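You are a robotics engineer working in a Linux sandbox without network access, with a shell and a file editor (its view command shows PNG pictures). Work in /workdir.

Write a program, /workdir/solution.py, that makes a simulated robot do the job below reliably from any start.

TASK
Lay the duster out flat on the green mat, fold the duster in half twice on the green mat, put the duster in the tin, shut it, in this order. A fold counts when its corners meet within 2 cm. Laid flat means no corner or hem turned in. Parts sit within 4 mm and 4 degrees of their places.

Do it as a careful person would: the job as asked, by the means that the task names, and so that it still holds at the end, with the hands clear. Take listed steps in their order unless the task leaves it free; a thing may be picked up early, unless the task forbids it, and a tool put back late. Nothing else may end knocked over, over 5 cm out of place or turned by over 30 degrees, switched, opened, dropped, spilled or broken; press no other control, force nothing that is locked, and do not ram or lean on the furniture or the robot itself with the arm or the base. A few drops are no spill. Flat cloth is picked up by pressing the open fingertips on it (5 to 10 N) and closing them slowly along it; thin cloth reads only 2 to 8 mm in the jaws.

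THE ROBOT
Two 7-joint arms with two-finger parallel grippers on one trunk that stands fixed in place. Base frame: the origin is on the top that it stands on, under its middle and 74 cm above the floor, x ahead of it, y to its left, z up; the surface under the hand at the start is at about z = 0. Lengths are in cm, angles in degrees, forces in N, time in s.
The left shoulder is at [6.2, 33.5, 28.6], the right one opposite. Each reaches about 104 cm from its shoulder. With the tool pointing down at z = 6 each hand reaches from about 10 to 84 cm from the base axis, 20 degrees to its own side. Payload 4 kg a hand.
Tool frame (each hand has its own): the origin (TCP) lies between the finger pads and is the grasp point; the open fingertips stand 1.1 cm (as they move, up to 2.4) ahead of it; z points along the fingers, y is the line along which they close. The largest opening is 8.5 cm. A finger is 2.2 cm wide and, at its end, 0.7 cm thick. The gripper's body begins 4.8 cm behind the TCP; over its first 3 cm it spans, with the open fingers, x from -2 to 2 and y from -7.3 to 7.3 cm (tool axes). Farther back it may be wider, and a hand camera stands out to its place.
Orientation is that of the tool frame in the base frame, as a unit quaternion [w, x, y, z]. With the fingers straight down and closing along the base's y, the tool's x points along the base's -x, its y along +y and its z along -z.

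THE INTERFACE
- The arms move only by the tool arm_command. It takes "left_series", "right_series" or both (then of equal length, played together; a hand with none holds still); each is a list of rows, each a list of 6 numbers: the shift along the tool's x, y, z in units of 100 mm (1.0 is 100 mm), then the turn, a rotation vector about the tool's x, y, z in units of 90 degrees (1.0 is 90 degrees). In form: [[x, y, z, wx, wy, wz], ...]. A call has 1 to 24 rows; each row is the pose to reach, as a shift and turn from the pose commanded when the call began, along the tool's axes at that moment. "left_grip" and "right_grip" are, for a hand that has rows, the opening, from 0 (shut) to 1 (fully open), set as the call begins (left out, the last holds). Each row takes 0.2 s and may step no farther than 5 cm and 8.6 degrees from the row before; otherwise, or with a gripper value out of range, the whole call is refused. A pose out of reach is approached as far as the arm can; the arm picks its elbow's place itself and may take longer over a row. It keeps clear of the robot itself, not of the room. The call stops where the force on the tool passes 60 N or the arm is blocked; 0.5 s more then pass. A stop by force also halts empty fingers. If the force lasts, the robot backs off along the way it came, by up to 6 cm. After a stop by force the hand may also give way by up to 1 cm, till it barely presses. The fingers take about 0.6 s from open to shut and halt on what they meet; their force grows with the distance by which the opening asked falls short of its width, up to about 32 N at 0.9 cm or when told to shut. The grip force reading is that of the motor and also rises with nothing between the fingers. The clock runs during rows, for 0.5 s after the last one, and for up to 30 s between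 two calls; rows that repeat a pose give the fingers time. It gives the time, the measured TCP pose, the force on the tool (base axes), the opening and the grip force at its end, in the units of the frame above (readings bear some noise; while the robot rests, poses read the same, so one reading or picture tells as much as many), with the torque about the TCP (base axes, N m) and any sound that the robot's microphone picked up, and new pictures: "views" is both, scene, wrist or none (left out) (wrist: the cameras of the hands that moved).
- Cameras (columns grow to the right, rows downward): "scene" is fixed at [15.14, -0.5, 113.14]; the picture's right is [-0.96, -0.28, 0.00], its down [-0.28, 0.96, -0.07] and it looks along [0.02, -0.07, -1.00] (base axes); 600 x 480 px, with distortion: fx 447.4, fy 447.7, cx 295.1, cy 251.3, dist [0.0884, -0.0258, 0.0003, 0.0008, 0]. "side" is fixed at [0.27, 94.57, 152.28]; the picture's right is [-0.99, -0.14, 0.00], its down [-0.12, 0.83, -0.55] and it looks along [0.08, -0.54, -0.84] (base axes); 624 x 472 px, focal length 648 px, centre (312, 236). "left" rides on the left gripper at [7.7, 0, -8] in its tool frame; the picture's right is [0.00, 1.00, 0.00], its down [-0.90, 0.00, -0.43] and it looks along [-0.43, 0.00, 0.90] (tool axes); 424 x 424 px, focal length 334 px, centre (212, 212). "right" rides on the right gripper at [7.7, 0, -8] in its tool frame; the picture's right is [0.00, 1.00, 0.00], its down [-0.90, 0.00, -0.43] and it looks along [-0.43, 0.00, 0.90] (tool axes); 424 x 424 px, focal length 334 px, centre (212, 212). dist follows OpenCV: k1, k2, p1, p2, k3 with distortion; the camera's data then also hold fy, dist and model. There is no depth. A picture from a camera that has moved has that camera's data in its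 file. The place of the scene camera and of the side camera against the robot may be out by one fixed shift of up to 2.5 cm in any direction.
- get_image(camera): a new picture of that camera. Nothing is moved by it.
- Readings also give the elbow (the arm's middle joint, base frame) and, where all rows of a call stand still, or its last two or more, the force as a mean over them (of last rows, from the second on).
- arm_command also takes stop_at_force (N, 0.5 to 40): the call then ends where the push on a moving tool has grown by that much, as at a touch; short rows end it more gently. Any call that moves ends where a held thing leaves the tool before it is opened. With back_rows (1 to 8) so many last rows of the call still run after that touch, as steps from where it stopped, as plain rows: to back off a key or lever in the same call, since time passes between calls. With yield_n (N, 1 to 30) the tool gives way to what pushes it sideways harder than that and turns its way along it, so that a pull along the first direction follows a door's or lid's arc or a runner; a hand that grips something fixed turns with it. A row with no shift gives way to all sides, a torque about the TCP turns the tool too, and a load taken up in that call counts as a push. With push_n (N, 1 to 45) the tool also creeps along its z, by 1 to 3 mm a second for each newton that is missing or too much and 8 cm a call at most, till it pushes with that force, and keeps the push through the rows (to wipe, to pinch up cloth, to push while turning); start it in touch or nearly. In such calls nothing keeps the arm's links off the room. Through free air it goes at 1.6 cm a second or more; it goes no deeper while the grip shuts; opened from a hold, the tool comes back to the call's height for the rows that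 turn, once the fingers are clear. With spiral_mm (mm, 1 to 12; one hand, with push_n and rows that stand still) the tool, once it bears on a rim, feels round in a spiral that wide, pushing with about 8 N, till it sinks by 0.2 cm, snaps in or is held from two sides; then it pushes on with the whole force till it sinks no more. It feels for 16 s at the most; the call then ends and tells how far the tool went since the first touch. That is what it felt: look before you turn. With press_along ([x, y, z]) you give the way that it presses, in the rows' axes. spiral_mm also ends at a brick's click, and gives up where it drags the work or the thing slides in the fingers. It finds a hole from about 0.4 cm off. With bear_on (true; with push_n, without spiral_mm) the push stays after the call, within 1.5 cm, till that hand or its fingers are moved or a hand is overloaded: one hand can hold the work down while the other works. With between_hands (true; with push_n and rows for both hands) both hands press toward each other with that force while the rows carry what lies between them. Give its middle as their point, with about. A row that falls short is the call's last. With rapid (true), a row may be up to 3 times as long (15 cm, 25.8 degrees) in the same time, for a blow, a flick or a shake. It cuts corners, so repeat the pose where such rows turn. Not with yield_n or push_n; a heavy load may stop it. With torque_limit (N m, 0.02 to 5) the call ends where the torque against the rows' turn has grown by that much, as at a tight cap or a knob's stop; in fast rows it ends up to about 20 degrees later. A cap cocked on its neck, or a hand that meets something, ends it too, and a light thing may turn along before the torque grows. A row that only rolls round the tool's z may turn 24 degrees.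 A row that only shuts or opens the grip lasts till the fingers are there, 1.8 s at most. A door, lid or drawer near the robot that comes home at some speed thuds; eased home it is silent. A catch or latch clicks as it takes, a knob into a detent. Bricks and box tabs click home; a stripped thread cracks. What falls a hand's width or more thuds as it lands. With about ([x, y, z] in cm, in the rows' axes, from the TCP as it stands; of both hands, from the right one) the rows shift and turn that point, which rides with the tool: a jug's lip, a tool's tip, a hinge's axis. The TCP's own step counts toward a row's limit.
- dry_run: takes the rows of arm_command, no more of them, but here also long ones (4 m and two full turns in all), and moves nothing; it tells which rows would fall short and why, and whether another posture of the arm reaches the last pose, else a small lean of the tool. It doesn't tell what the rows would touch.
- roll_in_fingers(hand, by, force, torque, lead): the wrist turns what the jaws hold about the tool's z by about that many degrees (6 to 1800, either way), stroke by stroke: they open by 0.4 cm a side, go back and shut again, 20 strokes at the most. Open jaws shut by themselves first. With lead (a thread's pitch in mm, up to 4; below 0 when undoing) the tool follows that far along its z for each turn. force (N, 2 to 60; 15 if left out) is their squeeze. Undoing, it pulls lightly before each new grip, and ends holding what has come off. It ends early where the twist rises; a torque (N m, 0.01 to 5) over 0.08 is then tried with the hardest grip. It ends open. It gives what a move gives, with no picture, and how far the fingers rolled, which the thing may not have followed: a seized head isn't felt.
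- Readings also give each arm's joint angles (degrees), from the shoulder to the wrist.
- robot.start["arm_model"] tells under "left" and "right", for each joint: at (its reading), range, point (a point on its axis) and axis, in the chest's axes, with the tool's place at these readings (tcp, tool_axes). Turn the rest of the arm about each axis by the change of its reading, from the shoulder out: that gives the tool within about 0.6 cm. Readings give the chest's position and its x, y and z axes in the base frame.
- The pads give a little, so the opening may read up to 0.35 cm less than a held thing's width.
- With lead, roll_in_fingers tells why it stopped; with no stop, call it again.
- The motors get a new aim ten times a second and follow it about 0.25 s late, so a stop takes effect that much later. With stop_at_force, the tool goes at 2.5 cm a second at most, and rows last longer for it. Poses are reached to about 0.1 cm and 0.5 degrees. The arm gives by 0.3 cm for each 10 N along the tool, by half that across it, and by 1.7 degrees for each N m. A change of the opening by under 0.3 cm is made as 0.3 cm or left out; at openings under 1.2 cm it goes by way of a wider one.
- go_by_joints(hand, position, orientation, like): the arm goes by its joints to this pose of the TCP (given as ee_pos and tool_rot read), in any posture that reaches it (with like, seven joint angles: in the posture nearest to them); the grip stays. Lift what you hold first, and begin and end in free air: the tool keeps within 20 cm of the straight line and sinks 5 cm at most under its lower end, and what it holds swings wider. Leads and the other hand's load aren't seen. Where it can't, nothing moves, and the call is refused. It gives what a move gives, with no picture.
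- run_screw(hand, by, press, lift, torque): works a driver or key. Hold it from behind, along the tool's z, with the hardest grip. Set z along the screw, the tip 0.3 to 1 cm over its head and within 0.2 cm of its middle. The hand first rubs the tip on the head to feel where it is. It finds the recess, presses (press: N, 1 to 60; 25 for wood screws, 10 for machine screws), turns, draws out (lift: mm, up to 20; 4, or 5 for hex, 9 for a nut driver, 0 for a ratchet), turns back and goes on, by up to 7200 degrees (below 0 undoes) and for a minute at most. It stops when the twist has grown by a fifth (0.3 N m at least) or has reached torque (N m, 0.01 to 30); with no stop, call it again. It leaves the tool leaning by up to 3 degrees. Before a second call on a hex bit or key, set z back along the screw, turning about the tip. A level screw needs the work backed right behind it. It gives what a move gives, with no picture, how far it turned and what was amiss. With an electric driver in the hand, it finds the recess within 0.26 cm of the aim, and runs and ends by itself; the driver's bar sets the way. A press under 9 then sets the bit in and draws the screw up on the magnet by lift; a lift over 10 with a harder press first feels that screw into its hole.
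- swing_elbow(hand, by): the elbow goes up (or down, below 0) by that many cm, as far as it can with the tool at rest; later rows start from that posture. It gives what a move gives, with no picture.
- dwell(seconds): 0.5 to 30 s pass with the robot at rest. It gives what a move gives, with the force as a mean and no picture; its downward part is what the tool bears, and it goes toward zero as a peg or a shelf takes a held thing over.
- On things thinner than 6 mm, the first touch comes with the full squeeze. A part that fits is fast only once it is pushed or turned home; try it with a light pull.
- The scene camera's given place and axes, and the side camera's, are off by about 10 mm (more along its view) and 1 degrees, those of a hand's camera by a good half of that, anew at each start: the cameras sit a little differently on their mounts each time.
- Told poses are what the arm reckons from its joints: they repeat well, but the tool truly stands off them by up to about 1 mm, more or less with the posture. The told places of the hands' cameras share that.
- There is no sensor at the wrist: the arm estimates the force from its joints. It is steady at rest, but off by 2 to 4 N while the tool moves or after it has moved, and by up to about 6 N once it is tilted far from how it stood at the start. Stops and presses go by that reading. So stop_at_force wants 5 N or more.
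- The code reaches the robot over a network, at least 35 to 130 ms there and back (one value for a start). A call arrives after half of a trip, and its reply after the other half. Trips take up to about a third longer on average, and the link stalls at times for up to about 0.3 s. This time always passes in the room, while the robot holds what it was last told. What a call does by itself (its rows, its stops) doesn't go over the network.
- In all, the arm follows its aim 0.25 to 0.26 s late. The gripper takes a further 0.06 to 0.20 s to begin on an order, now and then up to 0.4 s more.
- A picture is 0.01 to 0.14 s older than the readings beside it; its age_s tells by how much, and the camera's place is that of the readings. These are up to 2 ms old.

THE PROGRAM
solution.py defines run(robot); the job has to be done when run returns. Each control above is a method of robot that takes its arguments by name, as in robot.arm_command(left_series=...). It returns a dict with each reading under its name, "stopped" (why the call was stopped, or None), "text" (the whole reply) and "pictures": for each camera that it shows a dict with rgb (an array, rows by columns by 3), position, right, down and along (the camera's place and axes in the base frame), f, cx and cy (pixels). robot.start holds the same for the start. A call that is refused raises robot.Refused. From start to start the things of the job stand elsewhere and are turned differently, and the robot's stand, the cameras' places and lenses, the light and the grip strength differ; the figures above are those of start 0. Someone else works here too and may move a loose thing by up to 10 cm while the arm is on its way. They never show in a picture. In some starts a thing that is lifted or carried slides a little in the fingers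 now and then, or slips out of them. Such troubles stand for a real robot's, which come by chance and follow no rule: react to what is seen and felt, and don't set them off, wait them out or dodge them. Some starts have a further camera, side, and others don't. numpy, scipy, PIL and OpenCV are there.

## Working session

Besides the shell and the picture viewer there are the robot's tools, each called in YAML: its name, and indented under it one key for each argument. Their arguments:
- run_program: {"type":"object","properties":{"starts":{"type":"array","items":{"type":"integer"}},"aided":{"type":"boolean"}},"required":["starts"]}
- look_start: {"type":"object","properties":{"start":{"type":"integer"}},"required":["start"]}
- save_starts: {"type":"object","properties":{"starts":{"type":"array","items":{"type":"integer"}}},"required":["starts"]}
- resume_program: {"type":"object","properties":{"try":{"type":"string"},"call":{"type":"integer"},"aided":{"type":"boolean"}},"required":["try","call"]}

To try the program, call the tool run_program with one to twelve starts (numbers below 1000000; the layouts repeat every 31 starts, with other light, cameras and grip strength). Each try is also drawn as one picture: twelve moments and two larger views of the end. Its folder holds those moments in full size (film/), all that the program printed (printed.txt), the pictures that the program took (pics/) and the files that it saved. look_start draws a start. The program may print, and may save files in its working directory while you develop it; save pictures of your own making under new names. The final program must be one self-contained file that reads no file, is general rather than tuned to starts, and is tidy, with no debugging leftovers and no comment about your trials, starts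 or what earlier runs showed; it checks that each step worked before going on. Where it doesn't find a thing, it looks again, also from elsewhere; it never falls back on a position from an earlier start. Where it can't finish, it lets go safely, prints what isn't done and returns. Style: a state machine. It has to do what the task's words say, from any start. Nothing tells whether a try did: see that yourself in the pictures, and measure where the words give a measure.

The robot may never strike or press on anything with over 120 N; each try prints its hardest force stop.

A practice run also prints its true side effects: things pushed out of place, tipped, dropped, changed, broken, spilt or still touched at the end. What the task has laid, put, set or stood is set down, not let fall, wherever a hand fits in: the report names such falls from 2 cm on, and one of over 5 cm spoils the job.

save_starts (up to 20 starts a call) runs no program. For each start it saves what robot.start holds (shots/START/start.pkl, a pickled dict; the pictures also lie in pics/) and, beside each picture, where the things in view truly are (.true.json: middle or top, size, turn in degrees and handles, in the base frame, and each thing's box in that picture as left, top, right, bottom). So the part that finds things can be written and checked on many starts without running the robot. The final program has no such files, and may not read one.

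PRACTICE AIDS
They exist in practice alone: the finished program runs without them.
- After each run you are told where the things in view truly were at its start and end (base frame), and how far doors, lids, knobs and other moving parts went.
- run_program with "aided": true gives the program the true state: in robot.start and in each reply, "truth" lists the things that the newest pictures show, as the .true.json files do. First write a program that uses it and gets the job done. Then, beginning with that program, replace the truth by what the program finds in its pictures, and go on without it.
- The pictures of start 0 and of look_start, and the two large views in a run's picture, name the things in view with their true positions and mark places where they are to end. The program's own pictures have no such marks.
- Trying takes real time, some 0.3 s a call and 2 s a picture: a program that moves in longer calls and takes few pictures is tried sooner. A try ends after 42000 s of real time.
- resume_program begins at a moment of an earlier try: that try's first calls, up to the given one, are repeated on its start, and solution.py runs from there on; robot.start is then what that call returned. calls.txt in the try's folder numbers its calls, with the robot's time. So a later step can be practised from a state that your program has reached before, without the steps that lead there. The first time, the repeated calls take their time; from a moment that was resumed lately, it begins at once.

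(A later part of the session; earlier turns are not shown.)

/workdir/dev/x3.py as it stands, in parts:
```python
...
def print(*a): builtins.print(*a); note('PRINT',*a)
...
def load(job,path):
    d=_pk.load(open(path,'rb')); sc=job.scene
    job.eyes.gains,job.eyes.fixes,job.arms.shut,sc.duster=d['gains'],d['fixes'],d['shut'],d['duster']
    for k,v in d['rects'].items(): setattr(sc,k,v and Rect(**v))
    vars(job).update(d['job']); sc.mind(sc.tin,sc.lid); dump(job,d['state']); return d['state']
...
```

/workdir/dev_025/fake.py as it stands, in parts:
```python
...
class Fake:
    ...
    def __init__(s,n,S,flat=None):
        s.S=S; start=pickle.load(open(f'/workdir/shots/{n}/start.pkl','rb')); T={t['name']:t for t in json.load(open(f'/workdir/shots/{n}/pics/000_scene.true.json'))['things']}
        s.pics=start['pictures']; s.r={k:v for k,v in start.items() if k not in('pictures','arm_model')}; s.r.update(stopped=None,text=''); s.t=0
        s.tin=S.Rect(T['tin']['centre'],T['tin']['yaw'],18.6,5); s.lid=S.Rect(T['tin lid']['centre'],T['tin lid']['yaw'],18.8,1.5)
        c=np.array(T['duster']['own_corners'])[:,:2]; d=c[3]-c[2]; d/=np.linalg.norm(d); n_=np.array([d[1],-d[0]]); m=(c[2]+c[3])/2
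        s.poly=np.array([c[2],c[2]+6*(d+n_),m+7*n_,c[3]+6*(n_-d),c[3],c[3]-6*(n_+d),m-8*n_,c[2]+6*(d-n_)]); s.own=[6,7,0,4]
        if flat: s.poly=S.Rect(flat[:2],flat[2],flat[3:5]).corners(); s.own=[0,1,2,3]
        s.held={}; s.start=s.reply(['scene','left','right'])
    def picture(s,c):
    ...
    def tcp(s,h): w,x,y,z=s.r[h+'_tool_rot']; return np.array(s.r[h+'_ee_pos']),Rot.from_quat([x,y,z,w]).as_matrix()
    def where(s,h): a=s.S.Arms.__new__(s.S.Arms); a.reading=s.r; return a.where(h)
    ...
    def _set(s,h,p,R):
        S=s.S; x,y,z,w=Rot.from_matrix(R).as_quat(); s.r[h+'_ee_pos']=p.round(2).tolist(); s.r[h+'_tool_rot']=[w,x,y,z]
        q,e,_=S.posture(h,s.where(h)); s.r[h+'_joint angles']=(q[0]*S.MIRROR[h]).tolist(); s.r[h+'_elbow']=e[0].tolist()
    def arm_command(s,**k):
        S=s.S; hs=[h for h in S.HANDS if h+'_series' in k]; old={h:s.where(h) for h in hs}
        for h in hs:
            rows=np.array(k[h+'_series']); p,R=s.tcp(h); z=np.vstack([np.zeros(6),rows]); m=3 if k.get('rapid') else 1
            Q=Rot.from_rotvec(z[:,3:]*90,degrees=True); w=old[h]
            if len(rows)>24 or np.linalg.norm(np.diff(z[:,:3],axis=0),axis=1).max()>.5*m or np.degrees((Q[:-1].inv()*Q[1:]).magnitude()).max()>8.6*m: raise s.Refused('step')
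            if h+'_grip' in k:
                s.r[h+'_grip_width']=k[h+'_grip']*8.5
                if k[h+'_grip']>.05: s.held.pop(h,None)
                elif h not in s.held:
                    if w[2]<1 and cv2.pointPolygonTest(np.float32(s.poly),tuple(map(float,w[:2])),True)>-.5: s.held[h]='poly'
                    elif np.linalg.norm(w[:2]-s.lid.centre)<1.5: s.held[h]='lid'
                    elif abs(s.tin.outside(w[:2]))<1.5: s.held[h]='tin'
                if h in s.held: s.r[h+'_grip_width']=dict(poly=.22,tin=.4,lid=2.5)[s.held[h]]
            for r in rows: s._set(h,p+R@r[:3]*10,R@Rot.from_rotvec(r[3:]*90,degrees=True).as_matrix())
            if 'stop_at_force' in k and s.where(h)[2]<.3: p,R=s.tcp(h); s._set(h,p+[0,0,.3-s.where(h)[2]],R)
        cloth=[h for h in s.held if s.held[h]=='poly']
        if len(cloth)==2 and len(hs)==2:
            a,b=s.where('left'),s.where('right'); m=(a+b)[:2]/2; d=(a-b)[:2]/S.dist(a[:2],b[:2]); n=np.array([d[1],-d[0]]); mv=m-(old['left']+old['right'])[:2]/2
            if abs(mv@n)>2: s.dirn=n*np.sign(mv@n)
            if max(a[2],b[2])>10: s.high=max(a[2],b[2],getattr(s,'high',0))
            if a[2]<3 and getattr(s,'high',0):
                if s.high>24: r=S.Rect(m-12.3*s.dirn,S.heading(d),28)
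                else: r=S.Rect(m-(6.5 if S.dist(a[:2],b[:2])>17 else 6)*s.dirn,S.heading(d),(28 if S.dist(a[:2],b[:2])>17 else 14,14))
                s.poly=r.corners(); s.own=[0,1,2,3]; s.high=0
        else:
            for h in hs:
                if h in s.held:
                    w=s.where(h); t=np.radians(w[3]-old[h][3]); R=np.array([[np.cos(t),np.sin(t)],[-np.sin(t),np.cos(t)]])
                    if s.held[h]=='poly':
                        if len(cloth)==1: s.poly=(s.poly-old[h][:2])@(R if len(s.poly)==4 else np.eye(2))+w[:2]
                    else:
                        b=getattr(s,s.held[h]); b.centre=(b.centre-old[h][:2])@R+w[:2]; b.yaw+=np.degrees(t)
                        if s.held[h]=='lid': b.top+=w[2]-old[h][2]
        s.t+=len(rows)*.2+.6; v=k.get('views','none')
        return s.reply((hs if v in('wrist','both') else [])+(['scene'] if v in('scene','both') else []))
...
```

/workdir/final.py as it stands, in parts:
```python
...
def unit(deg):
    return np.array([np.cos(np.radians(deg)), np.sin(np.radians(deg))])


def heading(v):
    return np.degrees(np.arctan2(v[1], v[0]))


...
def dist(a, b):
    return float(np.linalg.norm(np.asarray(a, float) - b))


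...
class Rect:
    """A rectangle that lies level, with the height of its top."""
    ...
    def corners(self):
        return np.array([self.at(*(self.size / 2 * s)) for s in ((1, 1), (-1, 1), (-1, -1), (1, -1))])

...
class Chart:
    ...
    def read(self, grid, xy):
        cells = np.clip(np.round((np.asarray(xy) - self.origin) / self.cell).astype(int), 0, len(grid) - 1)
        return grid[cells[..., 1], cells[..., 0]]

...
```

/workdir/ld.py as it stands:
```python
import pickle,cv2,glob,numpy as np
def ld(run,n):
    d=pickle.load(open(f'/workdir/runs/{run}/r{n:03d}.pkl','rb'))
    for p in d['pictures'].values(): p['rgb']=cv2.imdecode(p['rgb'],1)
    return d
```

```bash
cd /workdir && python3 - <<'EOF'
s=open('dev/fake.py').read()
old=s[s.index("            if max(a[2],b[2])>10: s.high"):s.index("        else:\n            for h in hs:")]
new='''            if max(a[2],b[2])>1.9 and abs(mv@n)>0: s.high=max(s.top,getattr(s,'high',0))
            wide=S.dist(a[:2],b[:2])>17; rnd=lambda k:s.rng.normal(size=2)*k
            if a[2]<3.8 and getattr(s,'high',0)>8:
                if s.high>28: r=S.Rect(m-8.1*s.dirn+rnd(1),S.heading(d)+rnd(3)[0],28)
                elif wide: r=S.Rect(m-5.2*s.dirn+rnd(.5),S.heading(d)+rnd(1.5)[0],(28,14.2))
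                elif s.high>18: r=S.Rect(s.tin.centre,s.tin.yaw,14.2)
                else: r=S.Rect(m-1.2*s.dirn,S.heading(d),14.2)
                s.poly=r.corners(); s.own=[0,1,2,3]; s.high=0
'''
s=s.replace(old,new)
s=s.replace("            for r in rows: s._set(h,p+R@r[:3]*10,R@Rot.from_rotvec(r[3:]*90,degrees=True).as_matrix())\n",
"            for r in rows: s._set(h,p+R@r[:3]*10,R@Rot.from_rotvec(r[3:]*90,degrees=True).as_matrix()); s.top=max(s.top,s.where(h)[2])\n")
s=s.replace("        S=s.S; hs=[h for h in S.HANDS if h+'_series' in k];","        S=s.S; s.top=0; s.r['stopped']=None; hs=[h for h in S.HANDS if h+'_series' in k];")
s=s.replace("            if 'stop_at_force' in k and s.where(h)[2]<.3: p,R=s.tcp(h); s._set(h,p+[0,0,.3-s.where(h)[2]],R)\n",
"""            floor={'tin':2.2,'lid':1.7+3.8*(S.dist(s.where(h)[:2],s.tin.centre)<3)}.get(s.held.get(h),.3)
            if 'stop_at_force' in k and s.where(h)[2]<floor: p,R=s.tcp(h); s._set(h,p+[0,0,floor-s.where(h)[2]],R); s.r['stopped']='force'
            if 'push_n' in k and h not in s.held and S.dist(old[h][:2],s.where(h)[:2])>.5:
                w=s.where(h); t=np.radians(w[3]-old[h][3]); s.poly=(s.poly-old[h][:2])@np.array([[np.cos(t),np.sin(t)],[-np.sin(t),np.cos(t)]])+w[:2]
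""")
s=s.replace("s.held={}; s.start","s.rng=np.random.default_rng(n); s.held={}; s.start")
s=s.replace("                        if len(cloth)==1: s.poly=(s.poly-old[h][:2])@(R if len(s.poly)==4 else np.eye(2))+w[:2]",
"""                        if len(cloth)==1 and S.dist(w[:2],old[h][:2])>12:
                            u=S.unit(-95+s.rng.normal()*8); v=np.array([-u[1],u[0]]); c=w[:2]
                            s.poly=np.array([c-2*u,c+12*u-7*v,c+21*u-19*v,c+38*u+1*v,c+18*u+19*v,c+12*u+7*v]); s.poly=np.array([c-2*u,c+10*u-6*v,c+19.8*u-8*v,c+36*u,c+16.2*u+19.8*v,c+12*u+8*v]); s.own=[0,2,3,4]""")
s=s.replace("if w[2]<1 and cv2.pointPolygonTest","if w[2]<1.2 and cv2.pointPolygonTest")
open('dev/fake.py','w').write(s)
EOF
V=1 timeout 550 python3 dev/fake.py 3 2>&1 | grep -v '^2[4-9] ' | head -80; grep -E "^(==|>>|STATE|PRINT)" runs/fake_start3/log.txt | cut -c1-330 | head -90
```

```text
STATE find_things 0 0
STATE make_room 19 39.4
STATE make_room 29 55.0
STATE spread 31 57.6
STATE spread 47 88.2
57 5 0.4 [('l', [32, 29, -1, -77, 0, -2], 2.5, -1)]
STATE spread 67 135.4
STATE spread 85 178.0
STATE spread 112 225.0
STATE spread 122 246.2
STATE fold_once 126 254.4
STATE fold_twice 149 294.6
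STATE stow 174 338.6
STATE check_tin 204 395.0
STATE spread 210 410.8
spread: the duster is not where it was
STATE spread 221 435.0
spread: the duster is not where it was
STATE spread 233 462.2
spread: the duster is not where it was
STATE spread 245 489.4
spread: the duster is not where it was
STATE spread 258 518.4
262 3 0.5 [('r', [61, -10, 40, 180, -16, 0], 0.5, 16)]
263 0 0.5 [('r', [61, -10, 40, 180, -16, 0], 0.5, 16)]
264 1 -0.4 [('r', [62, -10, 40, 180, -16, 0], -0.4, 15)]
265 0 -0.4 [('r', [62, -10, 40, 180, -16, 0], -0.4, 15)]
spread: the duster is not where it was
STATE spread 272 549.2
276 0 -1.6 [('r', [64, -3, 40, 165, -15, 4], -1.6, 2)]
277 0 -1.6 [('r', [64, -3, 40, 165, -15, 4], -1.6, 2)]
279 0 -5.5 [('r', [88, -5, 36, -90, 0, 20], -5.5, -15)]
280 0 -5.5 [('r', [88, -5, 36, -90, 0, 20], -5.5, -15)]
282 0 -4.4 [('r', [77, -13, 35, 15, -31, -8], -4.4, 38)]
283 0 -4.4 [('r', [77, -13, 35, 15, -31, -8], -4.4, 38)]
spread: the duster is not where it was
STATE spread 289 569.0
292 0 -4.4 [('r', [76, -10, 35, 0, -32, 0], -4.4, 32)]
293 0 -4.4 [('r', [76, -10, 35, 0, -32, 0], -4.4, 32)]
295 0 -2.2 [('r', [64, -3, 40, 165, -15, 4], -2.2, -2)]
296 0 -2.2 [('r', [64, -3, 40, 165, -15, 4], -2.2, -1)]
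298 0 -5.5 [('r', [88, -5, 36, -90, 0, 20], -5.5, -15)]
299 0 -5.5 [('r', [88, -5, 36, -90, 0, 20], -5.5, -15)]
spread: there is no room for the arms
303 0 -1.4 [('l', [61, -4, 16, 144, -3, 2], -0.9, -7)]
STATE spread 304 581.6
308 0 -4.4 [('r', [76, -9, 35, 0, -32, 0], -4.4, 33)]
309 0 -4.4 [('r', [76, -9, 35, 0, -32, 0], -4.4, 33)]
311 0 -1.8 [('r', [64, -3, 40, 165, -15, 4], -1.8, 0)]
312 0 -1.8 [('r', [64, -3, 40, 165, -15, 4], -1.8, 0)]
314 0 -1.7 [('r', [64, -10, 40, 180, -16, 0], -1.7, 14)]
315 0 -1.7 [('r', [64, -10, 40, 180, -16, 0], -1.7, 14)]
316 0 -0.5 [('r', [63, -10, 40, 184, -20, 0], -0.5, 12)]
319 1 -1.6 [('l', [57, -19, 12, 37, -13, -10], 2.3, -7)]
320 0 -1.6 [('l', [57, -19, 12, 37, -13, -10], 2.3, -7)]
spread: the duster is not where it was
321 0 -1.6 [('l', [57, -19, 12, 37, -13, -10], 2.3, -7)]
STATE spread 322 604.0
325 0 -4.4 [('r', [76, -9, 35, 0, -32, 0], -4.4, 34)]
326 0 -4.4 [('r', [76, -10, 35, 0, -32, 0], -4.4, 34)]
328 0 -1.6 [('r', [63, -3, 40, 165, -15, 4], -1.6, 2)]
329 0 -1.6 [('r', [63, -3, 40, 165, -15, 4], -1.6, 2)]
331 0 -1.5 [('r', [63, -10, 40, 180, -16, 0], -1.5, 14)]
332 0 -1.5 [('r', [63, -10, 40, 180, -16, 0], -1.5, 14)]
334 0 -0.6 [('r', [61, -16, 14, 193, -8, -1], -0.6, -3)]
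334 1 -1.5 [('r', [61, -16, 11, 193, -4, -1], -1.5, -4)]
335 0 -1.5 [('r', [61, -16, 11, 193, -4, -1], -1.5, -4)]
spread: the duster is not where it was
337 0 -1.5 [('r', [61, -16, 11, 193, -4, -1], -1.5, -4)]
STATE spread 337 617.6
338 0 -0.6 [('r', [61, -16, 13, 193, -8, -1], -0.6, -3)]
338 1 0.3 [('r', [61, -16, 14, 193, -12, -1], 0.3, 0)]
340 0 -2.6 [('r', [65, -3, 40, 165, -15, 4], -2.6, -7)]
341 0 -2.6 [('r', [65, -3, 40, 165, -15, 4], -2.6, -7)]
343 0 -5.5 [('r', [89, -5, 36, -90, 0, 20], -5.5, -15)]
344 0 -5.5 [('r', [89, -5, 36, -90, 0, 20], -5.5, -15)]
346 0 -4.4 [('r', [78, -13, 35, 15, -31, -8], -4.4, 35)]
347 0 -4.4 [('r', [78, -13, 35, 15, -31, -8], -4.4, 35)]
351 0 -0.6 [('l', [62, -4, 14, 144, -12, 10], -0.6, -4)]
351 1 -1.3 [('l', [62, -4, 11, 144, -8, 6], -1.3, -5)]
STATE find_things after call 0 t 0
STATE make_room after call 19 t 39.4
== follow [R([40.0, -9.5] 17.0 [18.6, 18.6] t5.0) [.]] -> 1.00
== parking_place [R([40.0, -9.5] 17.0 [18.6, 18.6] t5.0) R([31.82, -34.49] 77.0 [18.7, 18.7] t1.5) R([15.01, 16.99] 0.0 [36.5, 37.6] t0.2)] -> [R([54.0, -9.5] 0.0 [18.6, 18.6] t5.0) 114.73]
>> move_tin [. . R([54.0, -9.5] 0.0 [18.6, 18.6] t5.0)]
== follow [R([39.99, -9.52] 17.0 [18.6, 18.6] t5.0) [.]] -> 0.38
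STATE make_room after call 29 t 55.0
== follow [R([54.0, -9.48] 0.0 [18.6, 18.6] t5.0) [.]] -> 1.00
== parking_place [R([54.0, -9.48] 0.0 [18.6, 18.6] t5.0) R([31.82, -34.49] 77.0 [18.7, 18.7] t1.5) R([15.01, 16.99] 0.0 [36.5, 37.6] t0.2)] -> [R([54.0, -9.48] 0.0 [18.6, 18.6] t5.0) 0.00]
STATE spread after call 31 t 57.6
== find_duster [.] -> Outline(a0.291 open1.00 [Tip([16.1, -3.3] -97 q0.98) Tip([6.8, -14.0] -6 q0.02) Tip([13.6, -26.5] 84 q0.99)])
== misfit [R([23.08, -15.83] 129.6 [28.0, 28.0] t0.0)] -> [13.06 0.17]
== plan_lay [. 0.20] -> None
>> drag [. 0]
>> take [. left [15.8, -6.3, 0.3, -97.3, -0.3, -2.0] Tip([16.1, -3.3] -97 q0.98) [3.00 3.60 7.50 False]]
== hover [. left [15.8, -6.3, 0.3, -97.3, -0.3, -2.0] 3.60] -> Outline(a0.074 open0.59 [Tip([16.1, -3.4] -96 q1.00)])
== pinch [. left [15.7, -6.3, 0.3, -97.3, -0.3, -2.0] 3.60 7.50] -> True
>> trail [. left -97.34 False]
STATE spread after call 47 t 88.2
== find_duster [.] -> Outline(a0.596 open0.90 [Tip([38.5, -5.4] 93 q0.61) Tip([31.1, 31.9] -77 q0.29)])
== misfit [R([32.89, 11.4] 145.2 [28.0, 28.0] t0.0)] -> [10.07 1.76]
== plan_lay [. 0.02] -> None
>> drag [. 1]
>> take [. left [31.7, 29.0, 0.3, -77.1, 0.4, -1.9] Tip([31.1, 31.9] -77 q0.29) [3.00 3.60 7.50 False]]
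== hover [. left [31.7, 29.0, 0.3, -77.1, 0.4, -1.9] 3.60] -> Outline(a0.043 open0.65 [Tip([31.1, 31.9] -77 q0.27)])
== pinch [. left [31.8, 29.0, 0.3, -77.1, 0.4, -1.9] 3.60 7.50] -> True
>> trail [. left -77.07 True]
STATE spread after call 67 t 135.4
== find_duster [.] -> Outline(a0.616 open0.97 [Tip([31.5, 31.9] -90 q0.28) Tip([22.9, 10.3] 6 q0.01) Tip([30.4, -6.0] 79 q0.71)])
== misfit [R([28.86, 11.76] 133.0 [28.0, 28.0] t0.0)] -> [10.05 2.08]
== plan_lay [. 0.02] -> None
>> drag [. 2]
>> take [. left [31.0, -3.1, 0.3, 78.6, 0.4, 2.0] Tip([30.4, -6.0] 79 q0.71) [3.00 3.60 7.50 False]]
== hover [. left [31.0, -3.1, 0.3, 78.6, 0.4, 2.0] 3.60] -> Outline(a0.056 open0.61 [Tip([30.4, -6.0] 78 q0.71)])
== pinch [. left [31.0, -3.1, 0.3, 78.6, 0.4, 2.0] 3.60 7.50] -> True
>> trail [. left 78.56 True]
STATE spread after call 85 t 178.0
== find_duster [.] -> Outline(a0.622 open1.00 [Tip([25.5, -5.6] 72 q0.66) Tip([48.3, 10.7] -176 q0.49) Tip([31.8, 31.9] -97 q0.26) Tip([20.2, 11.7] -2 q0.01)])
== misfit [R([26.91, 12.58] 35.6 [28.0, 28.0] t0.0)] -> [9.71 2.24]
== plan_lay [. 0.02] -> [Pair(c0.0 along36 {left:Tip([48.3, 10.7] -176 q0.49) right:Tip([25.5, -5.6] 72 q0.66)} {left:[46.9, 10.6, 0.3, 4.1, -2.0, -0.1] right:[26.0, -4.3, 0.3, 71.9, 0.6, 1.9]}) R([25.01, 13.0] 10.0 [28.0, 28.0] t0.0)]
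>> lay [. Pair(c0.0 along36 {left:Tip([48.3, 10.7] -176 q0.49) right:Tip([25.5, -5.6] 72 q0.66)} {left:[46.9, 10.6, 0.3, 4.1, -2.0, -0.1] right:[26.0, -4.3, 0.3, 71.9, 0.6, 1.9]}) R([25.01, 13.0] 10.0 [28.0, 28.0] t0.0)]
>> take [Pair(c0.0 along36 {left:Tip([48.3, 10.7] -176 q0.49) right:Tip([25.5, -5.6] 72 q0.66)} {left:[46.9, 10.6, 0.3, 4.1, -2.0, -0.1] right:[26.0, -4.3, 0.3, 71.9, 0.6, 1.9]})]
>> take [. right [26.0, -4.3, 0.3, 71.9, 0.6, 1.9] Tip([25.5, -5.6] 72 q0.66) [1.40 5.80 4.00 True]]
== hover [. right [26.0, -4.3, 0.3, 71.9, 0.6, 1.9] 5.80] -> Outline(a0.035 open0.60 [Tip([25.5, -5.6] 72 q0.64)])
== pinch [. right [25.9, -4.3, 0.3, 71.9, 0.6, 1.9] 5.80 4.00] -> True
>> take [. left [46.9, 10.6, 0.3, 4.1, -2.0, -0.1] Tip([48.3, 10.7] -176 q0.49) [1.40 5.80 4.00 True]]
== hover [. left [46.9, 10.6, 0.3, 4.1, -2.0, -0.1] 5.80] -> Outline(a0.090 open0.97 [Tip([48.4, 10.7] -177 q0.41)])
== pinch [. left [47.0, 10.6, 0.3, 4.1, -2.0, -0.1] 5.80 4.00] -> True
>> stretch [Pair(c0.0 along10 {left:Tip([48.3, 10.7] -176 q0.49) right:Tip([25.5, -5.6] 72 q0.66)} {left:[46.9, 10.6, 0.3, 4.1, -2.0, -0.1] right:[26.0, -4.3, 0.3, 71.9, 0.6, 1.9]}) 23.50]
>> release [Pair(c0.0 along10 {left:Tip([48.3, 10.7] -176 q0.49) right:Tip([25.5, -5.6] 72 q0.66)} {left:[46.9, 10.6, 0.3, 4.1, -2.0, -0.1] right:[26.0, -4.3, 0.3, 71.9, 0.6, 1.9]}) 3.50 1.50]
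STATE spread after call 112 t 225.0
== find_duster [.] -> Outline(a1.007 open1.00 [Tip([39.4, -0.3] 138 q1.00) Tip([37.5, 27.7] -132 q0.99) Tip([9.6, 25.7] -42 q1.00) Tip([11.4, -2.2] 48 q1.00)])
== misfit [R([24.51, 12.72] 3.9 [28.0, 28.0] t0.0)] -> [0.07 0.08]
>> tug [. R([24.51, 12.72] 3.9 [28.0, 28.0] t0.0) [Tip([37.5, 27.7] 229 q1.00) Tip([9.6, 25.7] 319 q1.01) Tip([11.4, -2.2] 409 q1.01) Tip([39.4, -0.3] 499 q1.01)]]
== resting_place [R([24.51, 12.72] 3.9 [28.0, 28.0] t0.0) R([15.01, 16.99] 0.0 [36.5, 37.6] t0.2)] -> R([15.9, 15.99] 16.8 [28.0, 28.0] t0.0)
== hover [. right [12.0, 23.6, 0.6, -53.1, 8.4, -11.2] 2.00] -> Outline(a0.128 open0.68 [Tip([9.6, 25.8] -42 q1.00)])
== differs [] -> False
STATE spread after call 122 t 246.2
== find_duster [.] -> Outline(a1.004 open0.90 [Tip([33.3, 6.6] 152 q1.00) Tip([25.2, 33.4] -117 q1.00) Tip([-1.6, 25.3] -28 q1.00)])
== misfit [R([15.85, 15.95] 16.8 [28.0, 28.0] t0.0)] -> [0.10 0.04]
STATE fold_once after call 126 t 254.4
>> take [Pair(c0.1 along17 {right:Tip([2.5, 11.9] 17 q0.00) left:Tip([29.3, 20.0] 197 q0.00)} {left:[27.3, 19.4, 0.4, -163.2, 3.8, 1.2] right:[4.4, 12.5, 0.3, 16.8, 1.9, 0.6]})]
>> take [. right [4.4, 12.5, 0.3, 16.8, 1.9, 0.6] Tip([2.5, 11.9] 17 q0.00) [2.00 3.60 7.50 False]]
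== hover [. right [4.4, 12.5, 0.3, 16.8, 1.9, 0.6] 3.60] -> Outline(a0.164 open0.59 [])
== differs [] -> False
== pinch [. right [4.4, 12.5, 0.3, 16.8, 1.9, 0.6] 3.60 7.50] -> True
>> take [. left [27.3, 19.4, 0.4, -163.2, 3.8, 1.2] Tip([29.3, 20.0] 197 q0.00) [2.00 3.60 7.50 False]]
== hover [. left [27.3, 19.4, 0.4, -163.2, 3.8, 1.2] 3.60] -> Outline(a0.195 open0.61 [])
== differs [] -> False
== pinch [. left [27.3, 19.4, 0.4, -163.2, 3.8, 1.2] 3.60 7.50] -> True
>> release [Pair(c0.1 along90 {right:Tip([2.5, 11.9] 17 q0.00) left:Tip([29.3, 20.0] 197 q0.00)} {left:[27.3, 19.4, 0.4, -163.2, 3.8, 1.2] right:[4.4, 12.5, 0.3, 16.8, 1.9, 0.6]}) 0]
STATE fold_twice after call 149 t 294.6
== find_duster [.] -> Outline(a0.514 open1.00 [Tip([30.9, 2.1] 135 q0.99) Tip([30.7, 30.1] -135 q0.99) Tip([16.4, 30.0] -45 q0.99) Tip([16.6, 2.0] 45 q0.99)])
== misfit [R([23.61, 16.06] 0.5 [14.2, 28.0] t0.0)] -> [0.12 0.15]
>> take [Pair(c0.0 along0 {left:Tip([30.9, 2.1] 496 q1.00) right:Tip([16.6, 2.0] 406 q1.00)} {left:[29.9, 3.1, 0.3, -44.5, -1.4, 1.4] right:[17.6, 3.0, 0.3, 225.5, 1.4, 1.4]})]
>> take [. right [17.6, 3.0, 0.3, 225.5, 1.4, 1.4] Tip([16.6, 2.0] 406 q1.00) [1.40 5.80 4.00 True]]
== hover [. right [17.6, 3.0, 0.3, 225.5, 1.4, 1.4] 5.80] -> Outline(a0.128 open0.94 [Tip([16.6, 2.0] 45 q0.99)])
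== pinch [. right [17.5, 3.0, 0.3, 225.5, 1.4, 1.4] 5.80 4.00] -> True
>> take [. left [29.9, 3.1, 0.3, -44.5, -1.4, 1.4] Tip([30.9, 2.1] 496 q1.00) [1.40 5.80 4.00 True]]
== hover [. left [29.9, 3.1, 0.3, -44.5, -1.4, 1.4] 5.80] -> Outline(a0.127 open0.94 [Tip([30.8, 2.1] 135 q0.99)])
== pinch [. left [29.8, 3.1, 0.3, -44.5, -1.4, 1.4] 5.80 4.00] -> True
>> release [Pair(c0.0 along0 {left:Tip([30.9, 2.1] 496 q1.00) right:Tip([16.6, 2.0] 406 q1.00)} {left:[29.9, 3.1, 0.3, -44.5, -1.4, 1.4] right:[17.6, 3.0, 0.3, 225.5, 1.4, 1.4]}) 3.50 0.50]
STATE stow after call 174 t 338.6
== follow [R([54.0, -9.51] 0.0 [18.6, 18.6] t5.0) [.]] -> 1.00
== find_duster [.] -> Outline(a0.261 open1.00 [Tip([30.7, 15.7] 135 q0.99) Tip([30.5, 29.9] -135 q0.99) Tip([16.3, 29.9] -44 q1.00) Tip([16.4, 15.7] 46 q0.97)])
== misfit [R([23.45, 22.76] 0.3 [14.2, 14.2] t0.0)] -> [0.11 0.10]
>> take [Pair(c11.4 along-0 {left:Tip([30.7, 15.7] 495 q1.00) right:Tip([16.4, 15.7] 405 q0.98)} {left:[29.3, 17.0, 0.4, -44.7, 2.8, -2.8] right:[17.8, 17.0, 0.3, 45.3, 1.4, 1.4]})]
>> take [. right [17.8, 17.0, 0.3, 45.3, 1.4, 1.4] Tip([16.4, 15.7] 405 q0.98) [1.90 6.80 4.00 True]]
== hover [. right [17.8, 17.0, 0.3, 45.3, 1.4, 1.4] 6.80] -> Outline(a0.059 open0.56 [Tip([16.4, 15.6] 45 q0.99)])
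== pinch [. right [17.7, 17.0, 0.3, 45.3, 1.4, 1.4] 6.80 4.00] -> True
```

View /workdir/start0/pics/000_side.png

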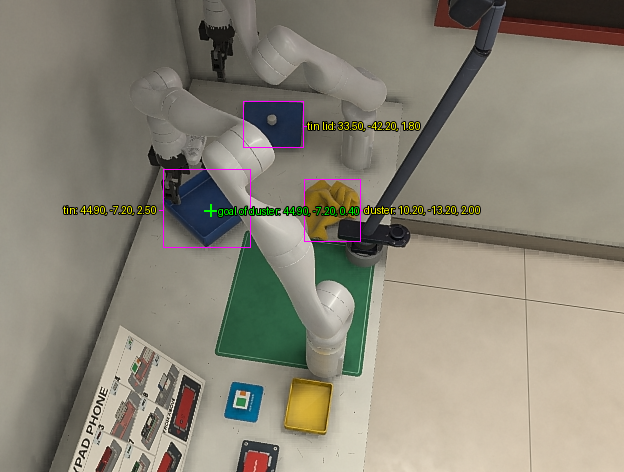

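View /workdir/start0/pics/000_scene.png

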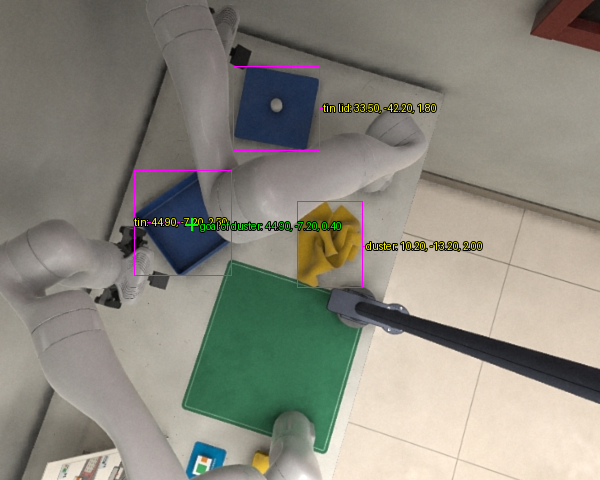

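```bash
cd /workdir && grep -E "^(==|>>|STATE|PRINT)" runs/fake_start3/log.txt | cut -c1-330 | sed -n 90,110p; python3 - <<'EOF'
import json
for n in range(31):
    T={t['name']:t for t in json.load(open(f'/workdir/shots/{n}/pics/000_scene.true.json'))['things']}
    print(n,T['tin']['centre'][:2],T['tin']['yaw'],T['tin lid']['centre'][:2],T['tin lid']['yaw'],T['duster']['centre'][:2])
print(T['tin'],T['tin lid'],[k for k in T])
EOF
```

```text
== pinch [. right [17.7, 17.0, 0.3, 45.3, 1.4, 1.4] 6.80 4.00] -> True
>> take [. left [29.3, 17.0, 0.4, -44.7, 2.8, -2.8] Tip([30.7, 15.7] 495 q1.00) [1.90 6.80 4.00 True]]
== hover [. left [29.3, 17.0, 0.4, -44.7, 2.8, -2.8] 6.80] -> Outline(a0.137 open0.94 [Tip([30.6, 15.7] 135 q0.99)])
== pinch [. left [29.3, 17.0, 0.4, -44.7, 2.8, -2.8] 6.80 4.00] -> True
== follow [R([53.99, -9.5] -0.0 [18.6, 18.6] t5.0) [. .]] -> 1.00
>> release [Pair(c11.4 along90 {left:Tip([30.7, 15.7] 495 q1.00) right:Tip([16.4, 15.7] 405 q0.98)} {left:[29.3, 17.0, 0.4, -44.7, 2.8, -2.8] right:[17.8, 17.0, 0.3, 45.3, 1.4, 1.4]}) 0]
STATE check_tin after call 204 t 395.0
== follow [R([54.01, -9.48] 0.0 [18.6, 18.6] t5.0) [.]] -> 0.83
== follow [R([54.01, -9.49] -0.0 [18.6, 18.6] t5.0) [. .]] -> 0.83
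== lies_in_tin [[. .] R([54.01, -9.49] -0.0 [18.6, 18.6] t5.0)] -> False
STATE spread after call 210 t 410.8
== find_duster [.] -> Outline(a0.984 open0.63 [])
== misfit [R([87.49, -16.38] 90.1 [28.0, 28.0] t0.0)] -> [13.78 8.90]
>> drag [. 0]
>> take [. left [50.2, -15.6, 0.3, 14.1, 1.9, 0.5] Tip([47.3, -16.3] 14 q0.00) [3.00 3.60 7.50 False]]
== hover [. left [50.2, -15.6, 0.3, 14.1, 1.9, 0.5] 3.60] -> Outline(a0.091 open0.15 [])
== differs [] -> True
PRINT spread: the duster is not where it was
>> let_go [.]
STATE spread after call 221 t 435.0
== find_duster [.] -> Outline(a1.076 open0.64 [])
0 [44.9, -7.2] 54.0 [33.5, -42.2] 7.0 [10.2, -13.2]
1 [43.8, -6.2] 14.0 [40.9, -32.4] -85.0 [5.0, -14.7]
2 [42.1, -11.9] -159.0 [27.0, -42.7] 136.0 [5.7, -14.9]
3 [40.0, -9.5] 107.0 [31.8, -34.5] 77.0 [9.8, -16.3]
4 [41.3, -15.0] -140.0 [27.8, -41.8] -78.0 [9.5, -15.5]
5 [45.0, -8.5] -13.0 [37.2, -36.5] -63.0 [7.7, -16.3]
6 [38.6, -15.1] -76.0 [33.2, -42.3] 5.0 [9.7, -14.6]
7 [48.3, -1.7] 23.0 [38.9, -34.9] 36.0 [9.1, -15.8]
8 [34.8, -1.2] 165.0 [37.7, -36.8] -156.0 [9.6, -16.4]
9 [43.8, -10.2] -142.0 [36.9, -37.2] -91.0 [10.0, -14.5]
10 [42.0, -10.4] 20.0 [32.5, -38.0] -82.0 [7.4, -15.2]
11 [41.4, -9.1] -145.0 [32.9, -38.6] -163.0 [7.4, -16.6]
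12 [46.4, -12.5] 16.0 [38.1, -39.3] 62.0 [9.6, -16.7]
13 [45.9, -3.6] 78.0 [37.1, -37.6] 18.0 [11.0, -14.7]
14 [42.5, -2.8] -135.0 [23.4, -43.1] 97.0 [11.2, -17.8]
15 [40.8, -14.2] -88.0 [41.6, -40.0] 34.0 [8.5, -16.4]
16 [37.9, -13.7] 18.0 [34.2, -42.9] 23.0 [6.5, -16.4]
17 [36.8, -12.3] -82.0 [41.7, -38.4] 111.0 [5.8, -16.9]
18 [48.5, 1.0] -90.0 [31.1, -39.0] -119.0 [5.9, -16.4]
19 [32.1, -17.3] -89.0 [29.7, -44.0] 13.0 [11.2, -17.8]
20 [48.9, 2.0] 79.0 [39.7, -37.2] -146.0 [9.0, -16.4]
21 [45.0, -9.9] 134.0 [42.0, -38.3] 36.0 [9.9, -14.8]
22 [36.5, -13.7] 95.0 [34.8, -42.9] 176.0 [6.4, -16.7]
23 [35.8, -15.5] 90.0 [42.3, -41.8] 168.0 [4.2, -16.0]
24 [43.0, -10.1] -34.0 [40.7, -40.4] -155.0 [4.0, -18.0]
25 [32.7, -11.5] 98.0 [40.5, -36.8] 87.0 [9.7, -16.0]
26 [37.7, -10.6] 24.0 [35.0, -40.6] 131.0 [4.6, -17.1]
27 [38.6, -4.6] 12.0 [36.8, -35.8] -46.0 [7.0, -15.4]
28 [42.9, -3.5] -30.0 [36.4, -35.2] -154.0 [6.7, -14.5]
29 [42.6, -10.8] 28.0 [27.1, -41.3] -56.0 [6.1, -15.9]
30 [37.7, -12.9] 6.0 [22.5, -39.1] 92.0 [4.5, -17.0]
{'name': 'tin', 'centre': [37.7, -12.9, 2.5], 'size': [18.6, 18.6, 5.0], 'yaw': 6.0, 'tilt': 0, 'foot_top_z': [0.0, 5.0], 'box': [247, 105, 358, 215]} {'name': 'tin lid', 'centre': [22.5, -39.1, 1.8], 'size': [18.8, 18.8, 3.5], 'yaw': 92.0, 'tilt': 0, 'foot_top_z': [0.0, 3.5], 'box': [381, 141, 482, 243]} ['duster', 'green mat', 'tin', 'tin lid']
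```

```bash
cd /workdir && cat dev/old/e13.py; grep -n "def drape" -A22 dev/old/*.py | head -60; grep -n "class Pair" -A45 dev/old/work.py
```

```text
def scrape(H,hand,place,inward,d=1.4,opening=5.8,push=4,side=180,lean=2):
    a=H.arms
    p=unwound(hand,pose(place+d*unit(inward),.2,inward+side,lean,inward))
    o=Outline([H.hover(hand,p,opening)],place,9); t=o.tip_near(place,3)
    if t is not None: a.robot.note('tip',t.place.round(1),round(t.inward),round(t.quality,2)); place=t.place
    p[:2]=place+d*unit(inward)
    a.move({hand:[p+4*UP,p+UP]},step=2.5,views='wrist'); push+=np.clip(a.force(hand)[2],-1,4); a.touch({hand:p-.4*UP}); a.press(hand,push,2)
    a.press(hand,push,3,grip={hand:3},views='wrist'); a.press(hand,push,4,grip={hand:0},views='wrist')
    a.move({hand:a.where(hand)+0.6*UP},grip={hand:0},views='wrist')
    return place
def run(robot):
    robot,a,e,sc,H=setup(robot); S=Spreader(H); F=Folder(H); var=runno()-25; R='right'; L='left'
    try:
        if sc.mat is None: sc.mat=Rect((15,17),0,(36.6,37.6),.2); sc.tin=Rect((50,-26),40,18.6,5); a.set_posture(L,unwound(L,PARK[L]))
        c0=scrape(H,R,np.array([19.5,26]),-45); w=a.where(R); w[4:]=[-14,-10]; w[2]+=.6; a.move({R:w})
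        c1=scrape(H,L,np.array([33.5,26]),-135); 
        st={h:a.where(h) for h in HANDS}; end={R:np.array([20.9+1,-1+1]),L:np.array([33.7-1,-1+1])}; rt={}
        for h,sg in ((R,-1),(L,1)):
            rt[h]=[np.r_[st[h][:2]+f*(end[h]-st[h][:2]),z,st[h][3],sg*12,-l] for f,z,l in ((.1,5,0),(.3,10,5),(.5,12,15),(.7,10,28),(.88,5.5,38),(1,2.2,42))]
        H.carry({h:r[:3] for h,r in rt.items()},views='both'); H.carry({h:r[3:] for h,r in rt.items()},views='both')
        a.hold(HANDS,3,grip=dict(left=2.0,right=2.0),views='both'); a.glide({h:a.where(h)+[0,-3.5,0,0,0,0] for h in HANDS},fixed_end=False,step=1,views='both')
        a.glide({h:a.where(h)+[0,-2,9,0,0,0] for h in HANDS},fixed_end=False,views='both')
        a.travel(L,unwound(L,pose((48,30),20,0))); sc.duster=np.array([27,6]); o=sc.find_duster(R); robot.note('MARK folded')
        sq=o.fit((14.2,14.2)); c=min(sq.corners(),key=lambda c:c[0]+c[1]); inward=heading(sq.centre-c); tin=sc.tin
        scrape(H,R,c,inward,d=1.8,opening=6.8,side=0); p=a.where(R); y0=p[3]-inward
        H.carry({R:[p+np.r_[4*unit(inward),9,0,0,0],p+np.r_[9*unit(inward),22,0,0,0]]},views='both')
        fw=nearest(tin.yaw+45,10,90); y=unwound(R,pose(tin.centre,10,p[3]+fw-(inward+180)))[3]; a.boxes=list(ROOM); P=lambda s,z,l:pose(tin.centre+s*unit(fw),z,y,l,fw)
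        H.carry({R:[P(-8.5,24,0)]},views='both'); a.hold([R],3)
        H.carry({R:[P(-8.5,18,0),P(-5,14,4),P(1.5,8,8),P(7.5,2.5,10)]},views='both')
        a.hold([R],4,grip=dict(right=3),views='wrist'); a.move({R:a.where(R)+12*UP},views='both'); e.look(R,tin.centre,35,10)
    except Trouble as t:
        robot.note('TROUBLE',t); print(t); robot.get_image(camera='scene')
```

```bash
cd /workdir && cat dev/old/e12.py; sed -n 95,153p dev/old/work.py
```

```text
def edge_at(H,hand,p,inward,opening):
    o=Outline([H.hover(hand,p,opening)],p[:2],9); r=o.rim[o.open]-p[:2]; u=r@unit(inward); v=r@unit(inward+90); k=(abs(v)<1.5)&(abs(u)<4)
    H.arms.robot.note('edge',u[k].mean(),u[k].std()); return p[:2]+u[k].mean()*unit(inward)
def edge_pinch(H,hand,spot,inward,yaw,thick,reach=2.4,push=5):
    a=H.arms; opening=reach+0.7; lean=np.degrees(thick/(opening+.7))
    p=unwound(hand,pose(spot,.3+thick/2,yaw,lean,inward+180)); p[:2]=edge_at(H,hand,p,inward,opening)+(reach-opening/2)*unit(inward)
    a.move({hand:[p+4*UP,p+UP]},step=2.5,views='wrist'); push+=np.clip(a.force(hand)[2],-1,4); a.touch({hand:p}); a.press(hand,push,2)
    for nxt in (2.2,1.3,0):
        w=a.where(hand); w[:2]+=(opening-max(nxt,2*thick))/2*unit(inward); opening=nxt
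        a.play({hand:np.array([w,w])},grip={hand:nxt},push_n=float(push),press_along=(-a.tcp(hand)[1][2]).tolist(),views='wrist')
    a.move({hand:a.where(hand)+0.6*UP},grip={hand:0},views='wrist')
def grab(F,a,along,apart):
    here={h:a.where(h) for h in HANDS}; F.span=dist(here['left'][:2],here['right'][:2]); F.middle=(here['left'][:2]+here['right'][:2])/2
    F.along=nearest(heading(here['left'][:2]-here['right'][:2]),along); F.yaws={h:here[h][3]-F.along for h in HANDS}; F.apart=apart
def run(robot):
    robot,a,e,sc,H=setup(robot); S=Spreader(H); F=Folder(H); var=runno()-23; R='right'; L='left'
    try:
        if sc.mat is None: sc.mat=Rect((15,17),0,(36.6,37.6),.2)
        if var==0:
            edge_pinch(H,R,(19.5,20),0,90,.2); w=a.where(R); a.move({R:w+6*UP},views='both'); a.move({R:w}); a.hold([R],3,grip=dict(right=3)); a.move({R:w+9*UP},views='wrist')
            edge_pinch(H,R,(27,-1),90,180,.2); w=a.where(R); a.move({R:w+6*UP},views='both');  a.move({R:w+np.r_[0,6,12,0,0,0]},views='both')
        if var==1:
            edge_pinch(H,R,(33.6,2),180,-90,.2); edge_pinch(H,L,(33.4,23),180,90,.2); grab(F,a,90,0)
            F.go([(F.middle,15,F.along,0)],views='both'); F.go([(np.array([42,13]),15,90,0)])
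            F.go([(np.array([24.6-s,13]),z,90,l) for s,z,l in ((-13.5,11.3,-5),(-7,5.5,-8),(0,1.0,-10))],views='both')
            a.hold(HANDS,4,grip=dict(left=2.5,right=2.5),views='both'); a.glide({h:a.where(h)+[-1,0,9,0,0,0] for h in HANDS},fixed_end=False,views='both')
            robot.note('MARK laid'); sc.duster=np.array([29,13]); a.travel(L,unwound(L,pose((48,30),20,0))); o=sc.find_duster(R); sq=o.fit((14.2,28)); d=unit(nearest(sq.yaw,0,180)); robot.note(sq.centre,sq.yaw)
            F.opening,F.push=4.0,7.0
            F.take_line(o,dict(right=sq.centre-5.9*d,left=sq.centre+5.7*d),0)
            F.go([(F.middle,1.5,F.along,0)],grip=dict(left=0,right=0),views='wrist'); F.go([(F.middle,15,F.along,0)],views='both'); F.go([(np.array([24,23]),15,0,10)])
            F.go([(np.array([24,5-s]),z,0,l) for s,z,l in ((-14,11.5,15),(-7,5.5,20),(0,1.3,25))],views='both')
            a.hold(HANDS,4,grip=dict(left=2.5,right=2.5)); a.glide({h:a.where(h)+[0,-4,9,0,0,0] for h in HANDS},fixed_end=False,views='both')
            a.travel(L,unwound(L,pose((48,30),20,0))); sc.duster=np.array([24,10]); o=sc.find_duster(R); robot.note('MARK folded')
            c=corners(robot)
            if np.linalg.norm(c[:,None,:2]-c[:,:2],axis=-1).max()>4: return
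            sq=o.fit((14.2,14.2)); out=nearest(sq.yaw,-90,90); tin=sc.tin; fw=nearest(tin.yaw,out,90)
            edge_pinch(H,R,sq.centre+7*unit(out),out+180,out+90,.4,2.6); p=a.where(R)
            H.carry({R:[p+np.r_[-4*unit(out),8,0,0,0],p+np.r_[-8*unit(out),18,0,0,0]]},views='both')
            y=p[3]+fw-out; a.boxes=list(ROOM); P=lambda s,z,l:pose(tin.centre+s*unit(fw),z,y,l,fw)
            H.carry({R:[P(-6,19,0)]},views='both'); a.hold([R],3)
            H.carry({R:[P(-6,13.5,0),P(-3.5,10.5,4),P(0.5,6.5,8),P(4.4,2.0,10)]},views='both')
            a.hold([R],4,grip=dict(right=2.8),views='wrist'); a.move({R:P(4.5,14,10)},views='both')
    except Trouble as t:
        robot.note('TROUBLE',t); print(t); robot.get_image(camera='scene')
        over = np.array([p + np.r_[-back * unit(p[3]), 11, 0, 0, 0] for back in (5, 2.5, 0)])
        room = room_for(hand, over, self.arms.boxes, self.arms.balls(OTHER[hand]))
        self.arms.travel(hand, over[np.minimum(room, 1.5).argmax()], grip={hand: opening})
        return self.eyes.snap(hand, close=True)

    def take_tip(self, hand, tip, later=()):
        """Pinches the duster at a tip; gives the hand's yaw against the tip's inward direction."""
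        for _ in range(3):
            p, _ = self.tip_pose(hand, tip, later)
            close = Outline([self.hover(hand, p, 3.6)], tip.place, 9)
            again = min(close.tips, key=lambda t: dist(t.place, tip.place), default=None)
            if again is None or dist(again.place, tip.place) > 3:
                raise Trouble("the duster's corner is not where it was")
            twist = nearest(again.inward - tip.inward, 0)
            p[:2], p[3] = again.place + PINCH_DEPTH * unit(again.inward), p[3] + np.clip(twist, -10, 10)
            tip = again
            self.arms.move({hand: p + 4 * UP})
            if self.arms.pinch(hand, p):
                return p[3] - tip.inward
            self.arms.move({hand: p + 6 * UP}, grip={hand: 3.6})
        raise Trouble("the duster's corner does not come into the fingers")

    def carry(self, routes, **options):
        """Moves hands that hold the duster, and makes sure that they still do."""
        arrived = self.arms.glide(routes, fixed_end=False, step=2.5, **options)
        if min(self.arms.width(hand) for hand in routes) < 0.1:
            raise Trouble("the duster slipped out of the fingers")
        if not arrived:
            raise Trouble("the hands were stopped on their way")

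    def let_go(self, *hands):
        """Sets held cloth down, spreads it with the opening fingers and lifts the hands."""
        for hand in hands:
            p, push = self.arms.where(hand), 4 + np.clip(self.arms.force(hand)[2], -1, 4)
            self.arms.touch({hand: p - UP * (p[2] - 0.2)})
            self.arms.press(hand, push, 5, grip={hand: 4.0})
        self.arms.glide({hand: self.arms.where(hand) + 10 * UP for hand in hands}, fixed_end=False)

    def move_tin(self, goal):
        """Takes the tin by a wall and sets it down at goal."""
        hand, tin = "right", self.scene.tin
        turn = goal.yaw - tin.yaw
        self.arms.boxes = list(ROOM)
        out = tin.yaw + np.repeat([0, 90, 180, 270], 2)
        reach = (TIN_SIDE - TIN_WALL) / 2
        poses = unwound(hand, [pose(tin.centre + reach * unit(a), 2.2, a + s) for a, s in zip(out, [90, -90] * 4)])
        ends = np.array([pose(goal.centre + reach * unit(a + turn), 2.2, p[3] + turn) for a, p in zip(out, poses)])
        room = np.minimum(room_for(hand, poses, ROOM), room_for(hand, ends, ROOM))
        best = (np.minimum(room, 5) - abs(poses[:, 3] - self.arms.where(hand)[3]) / 200).argmax()
        p, end = poses[best], ends[best]
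        self.arms.travel(hand, p + 7 * UP, grip={hand: 3.6})
        self.arms.move({hand: p}, step=1.0, stop_at_force=8)
        self.arms.hold([hand], 4, grip={hand: 0})
        self.arms.move({hand: [p + 1.5 * UP, end + 1.5 * UP]}, step=1.5, turn=5, views="wrist")
        self.arms.move({hand: end - 0.3 * UP}, step=0.5, stop_at_force=6)
        self.arms.hold([hand], 3, grip={hand: 3.0})
        self.arms.move({hand: end + 9 * UP})
        self.scene.tin = goal
        self.scene.note_boxes()
```

```bash
cd /workdir && python3 - <<'EOF'
from ld import *
import glob
r='025_start3' if glob.glob('runs/025_start3') else glob.glob('runs/025*')[0].split('/')[1]
print(r)
fs=sorted(glob.glob(f'runs/{r}/r*.pkl'))
d=ld(r,int(fs[5][-7:-4])); print(d['text']); print(d.keys())
EOF
ls runs | tail -30
```

```text
025_start35
time: 303.5
left_ee_pos: [19.81, 61.88, 28.34]
left_tool_rot: [0.001, 0.864, 0.504, -0.003]
left_wrist_force: [-0.5, -0.9, 0.5]
left_wrist_torque: [0.1, 0.09, -0.02]
left_grip_width: 2.48
left_finger_force: 0.1
left_joint angles: [42.5, -22.7, 86.3, 108.8, 23.5, 74.4, -23.8]
left_elbow: [-4.82, 44.39, 67.6]
right_ee_pos: [20.25, 25.24, 2.85]
right_tool_rot: [-0.018, 0.383, 0.924, 0.007]
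right_wrist_force: [0.2, -1.2, -3.8]
right_wrist_torque: [0.39, 0.0, 0.02]
right_grip_width: 0.29
right_finger_force: 14.3
right_joint angles: [67.6, 56.0, -15.1, 72.1, 13.4, 52.4, 50.8]
right_elbow: [19.8, -0.99, 52.21]
right joints allow a turn about the tool's z of: [270.0, -150.0]
chest position: [0.0, -0.0, 28.57]
chest axes: [[1.0, 0.0, 0.0], [0.0, 1.0, 0.0], [0.0, 0.0, 1.0]]
dict_keys(['stopped', 'text', 'time', 'left_ee_pos', 'left_tool_rot', 'left_wrist_force', 'left_wrist_torque', 'left_grip_width', 'left_finger_force', 'left_joint angles', 'left_elbow', 'right_ee_pos', 'right_tool_rot', 'right_wrist_force', 'right_wrist_torque', 'right_grip_width', 'right_finger_force', 'right_joint angles', 'right_elbow', "right joints allow a turn about the tool's z of", 'chest position', 'chest axes', 'truth', 'pictures'])
014_start0
014_start1
014_start2
014_start27
014_start4
014_start8
015_start1
015_start31
015_start35
015_start66
015_start8
015_start94
016_start1
016_start31
016_start35
016_start4
016_start58
016_start8
017_start35
018_start35
019_start35
020_start35
021_start35
022_start35
023_start35
024_start35
025_start35
fake_start3
fake_start35
fake_start8
```

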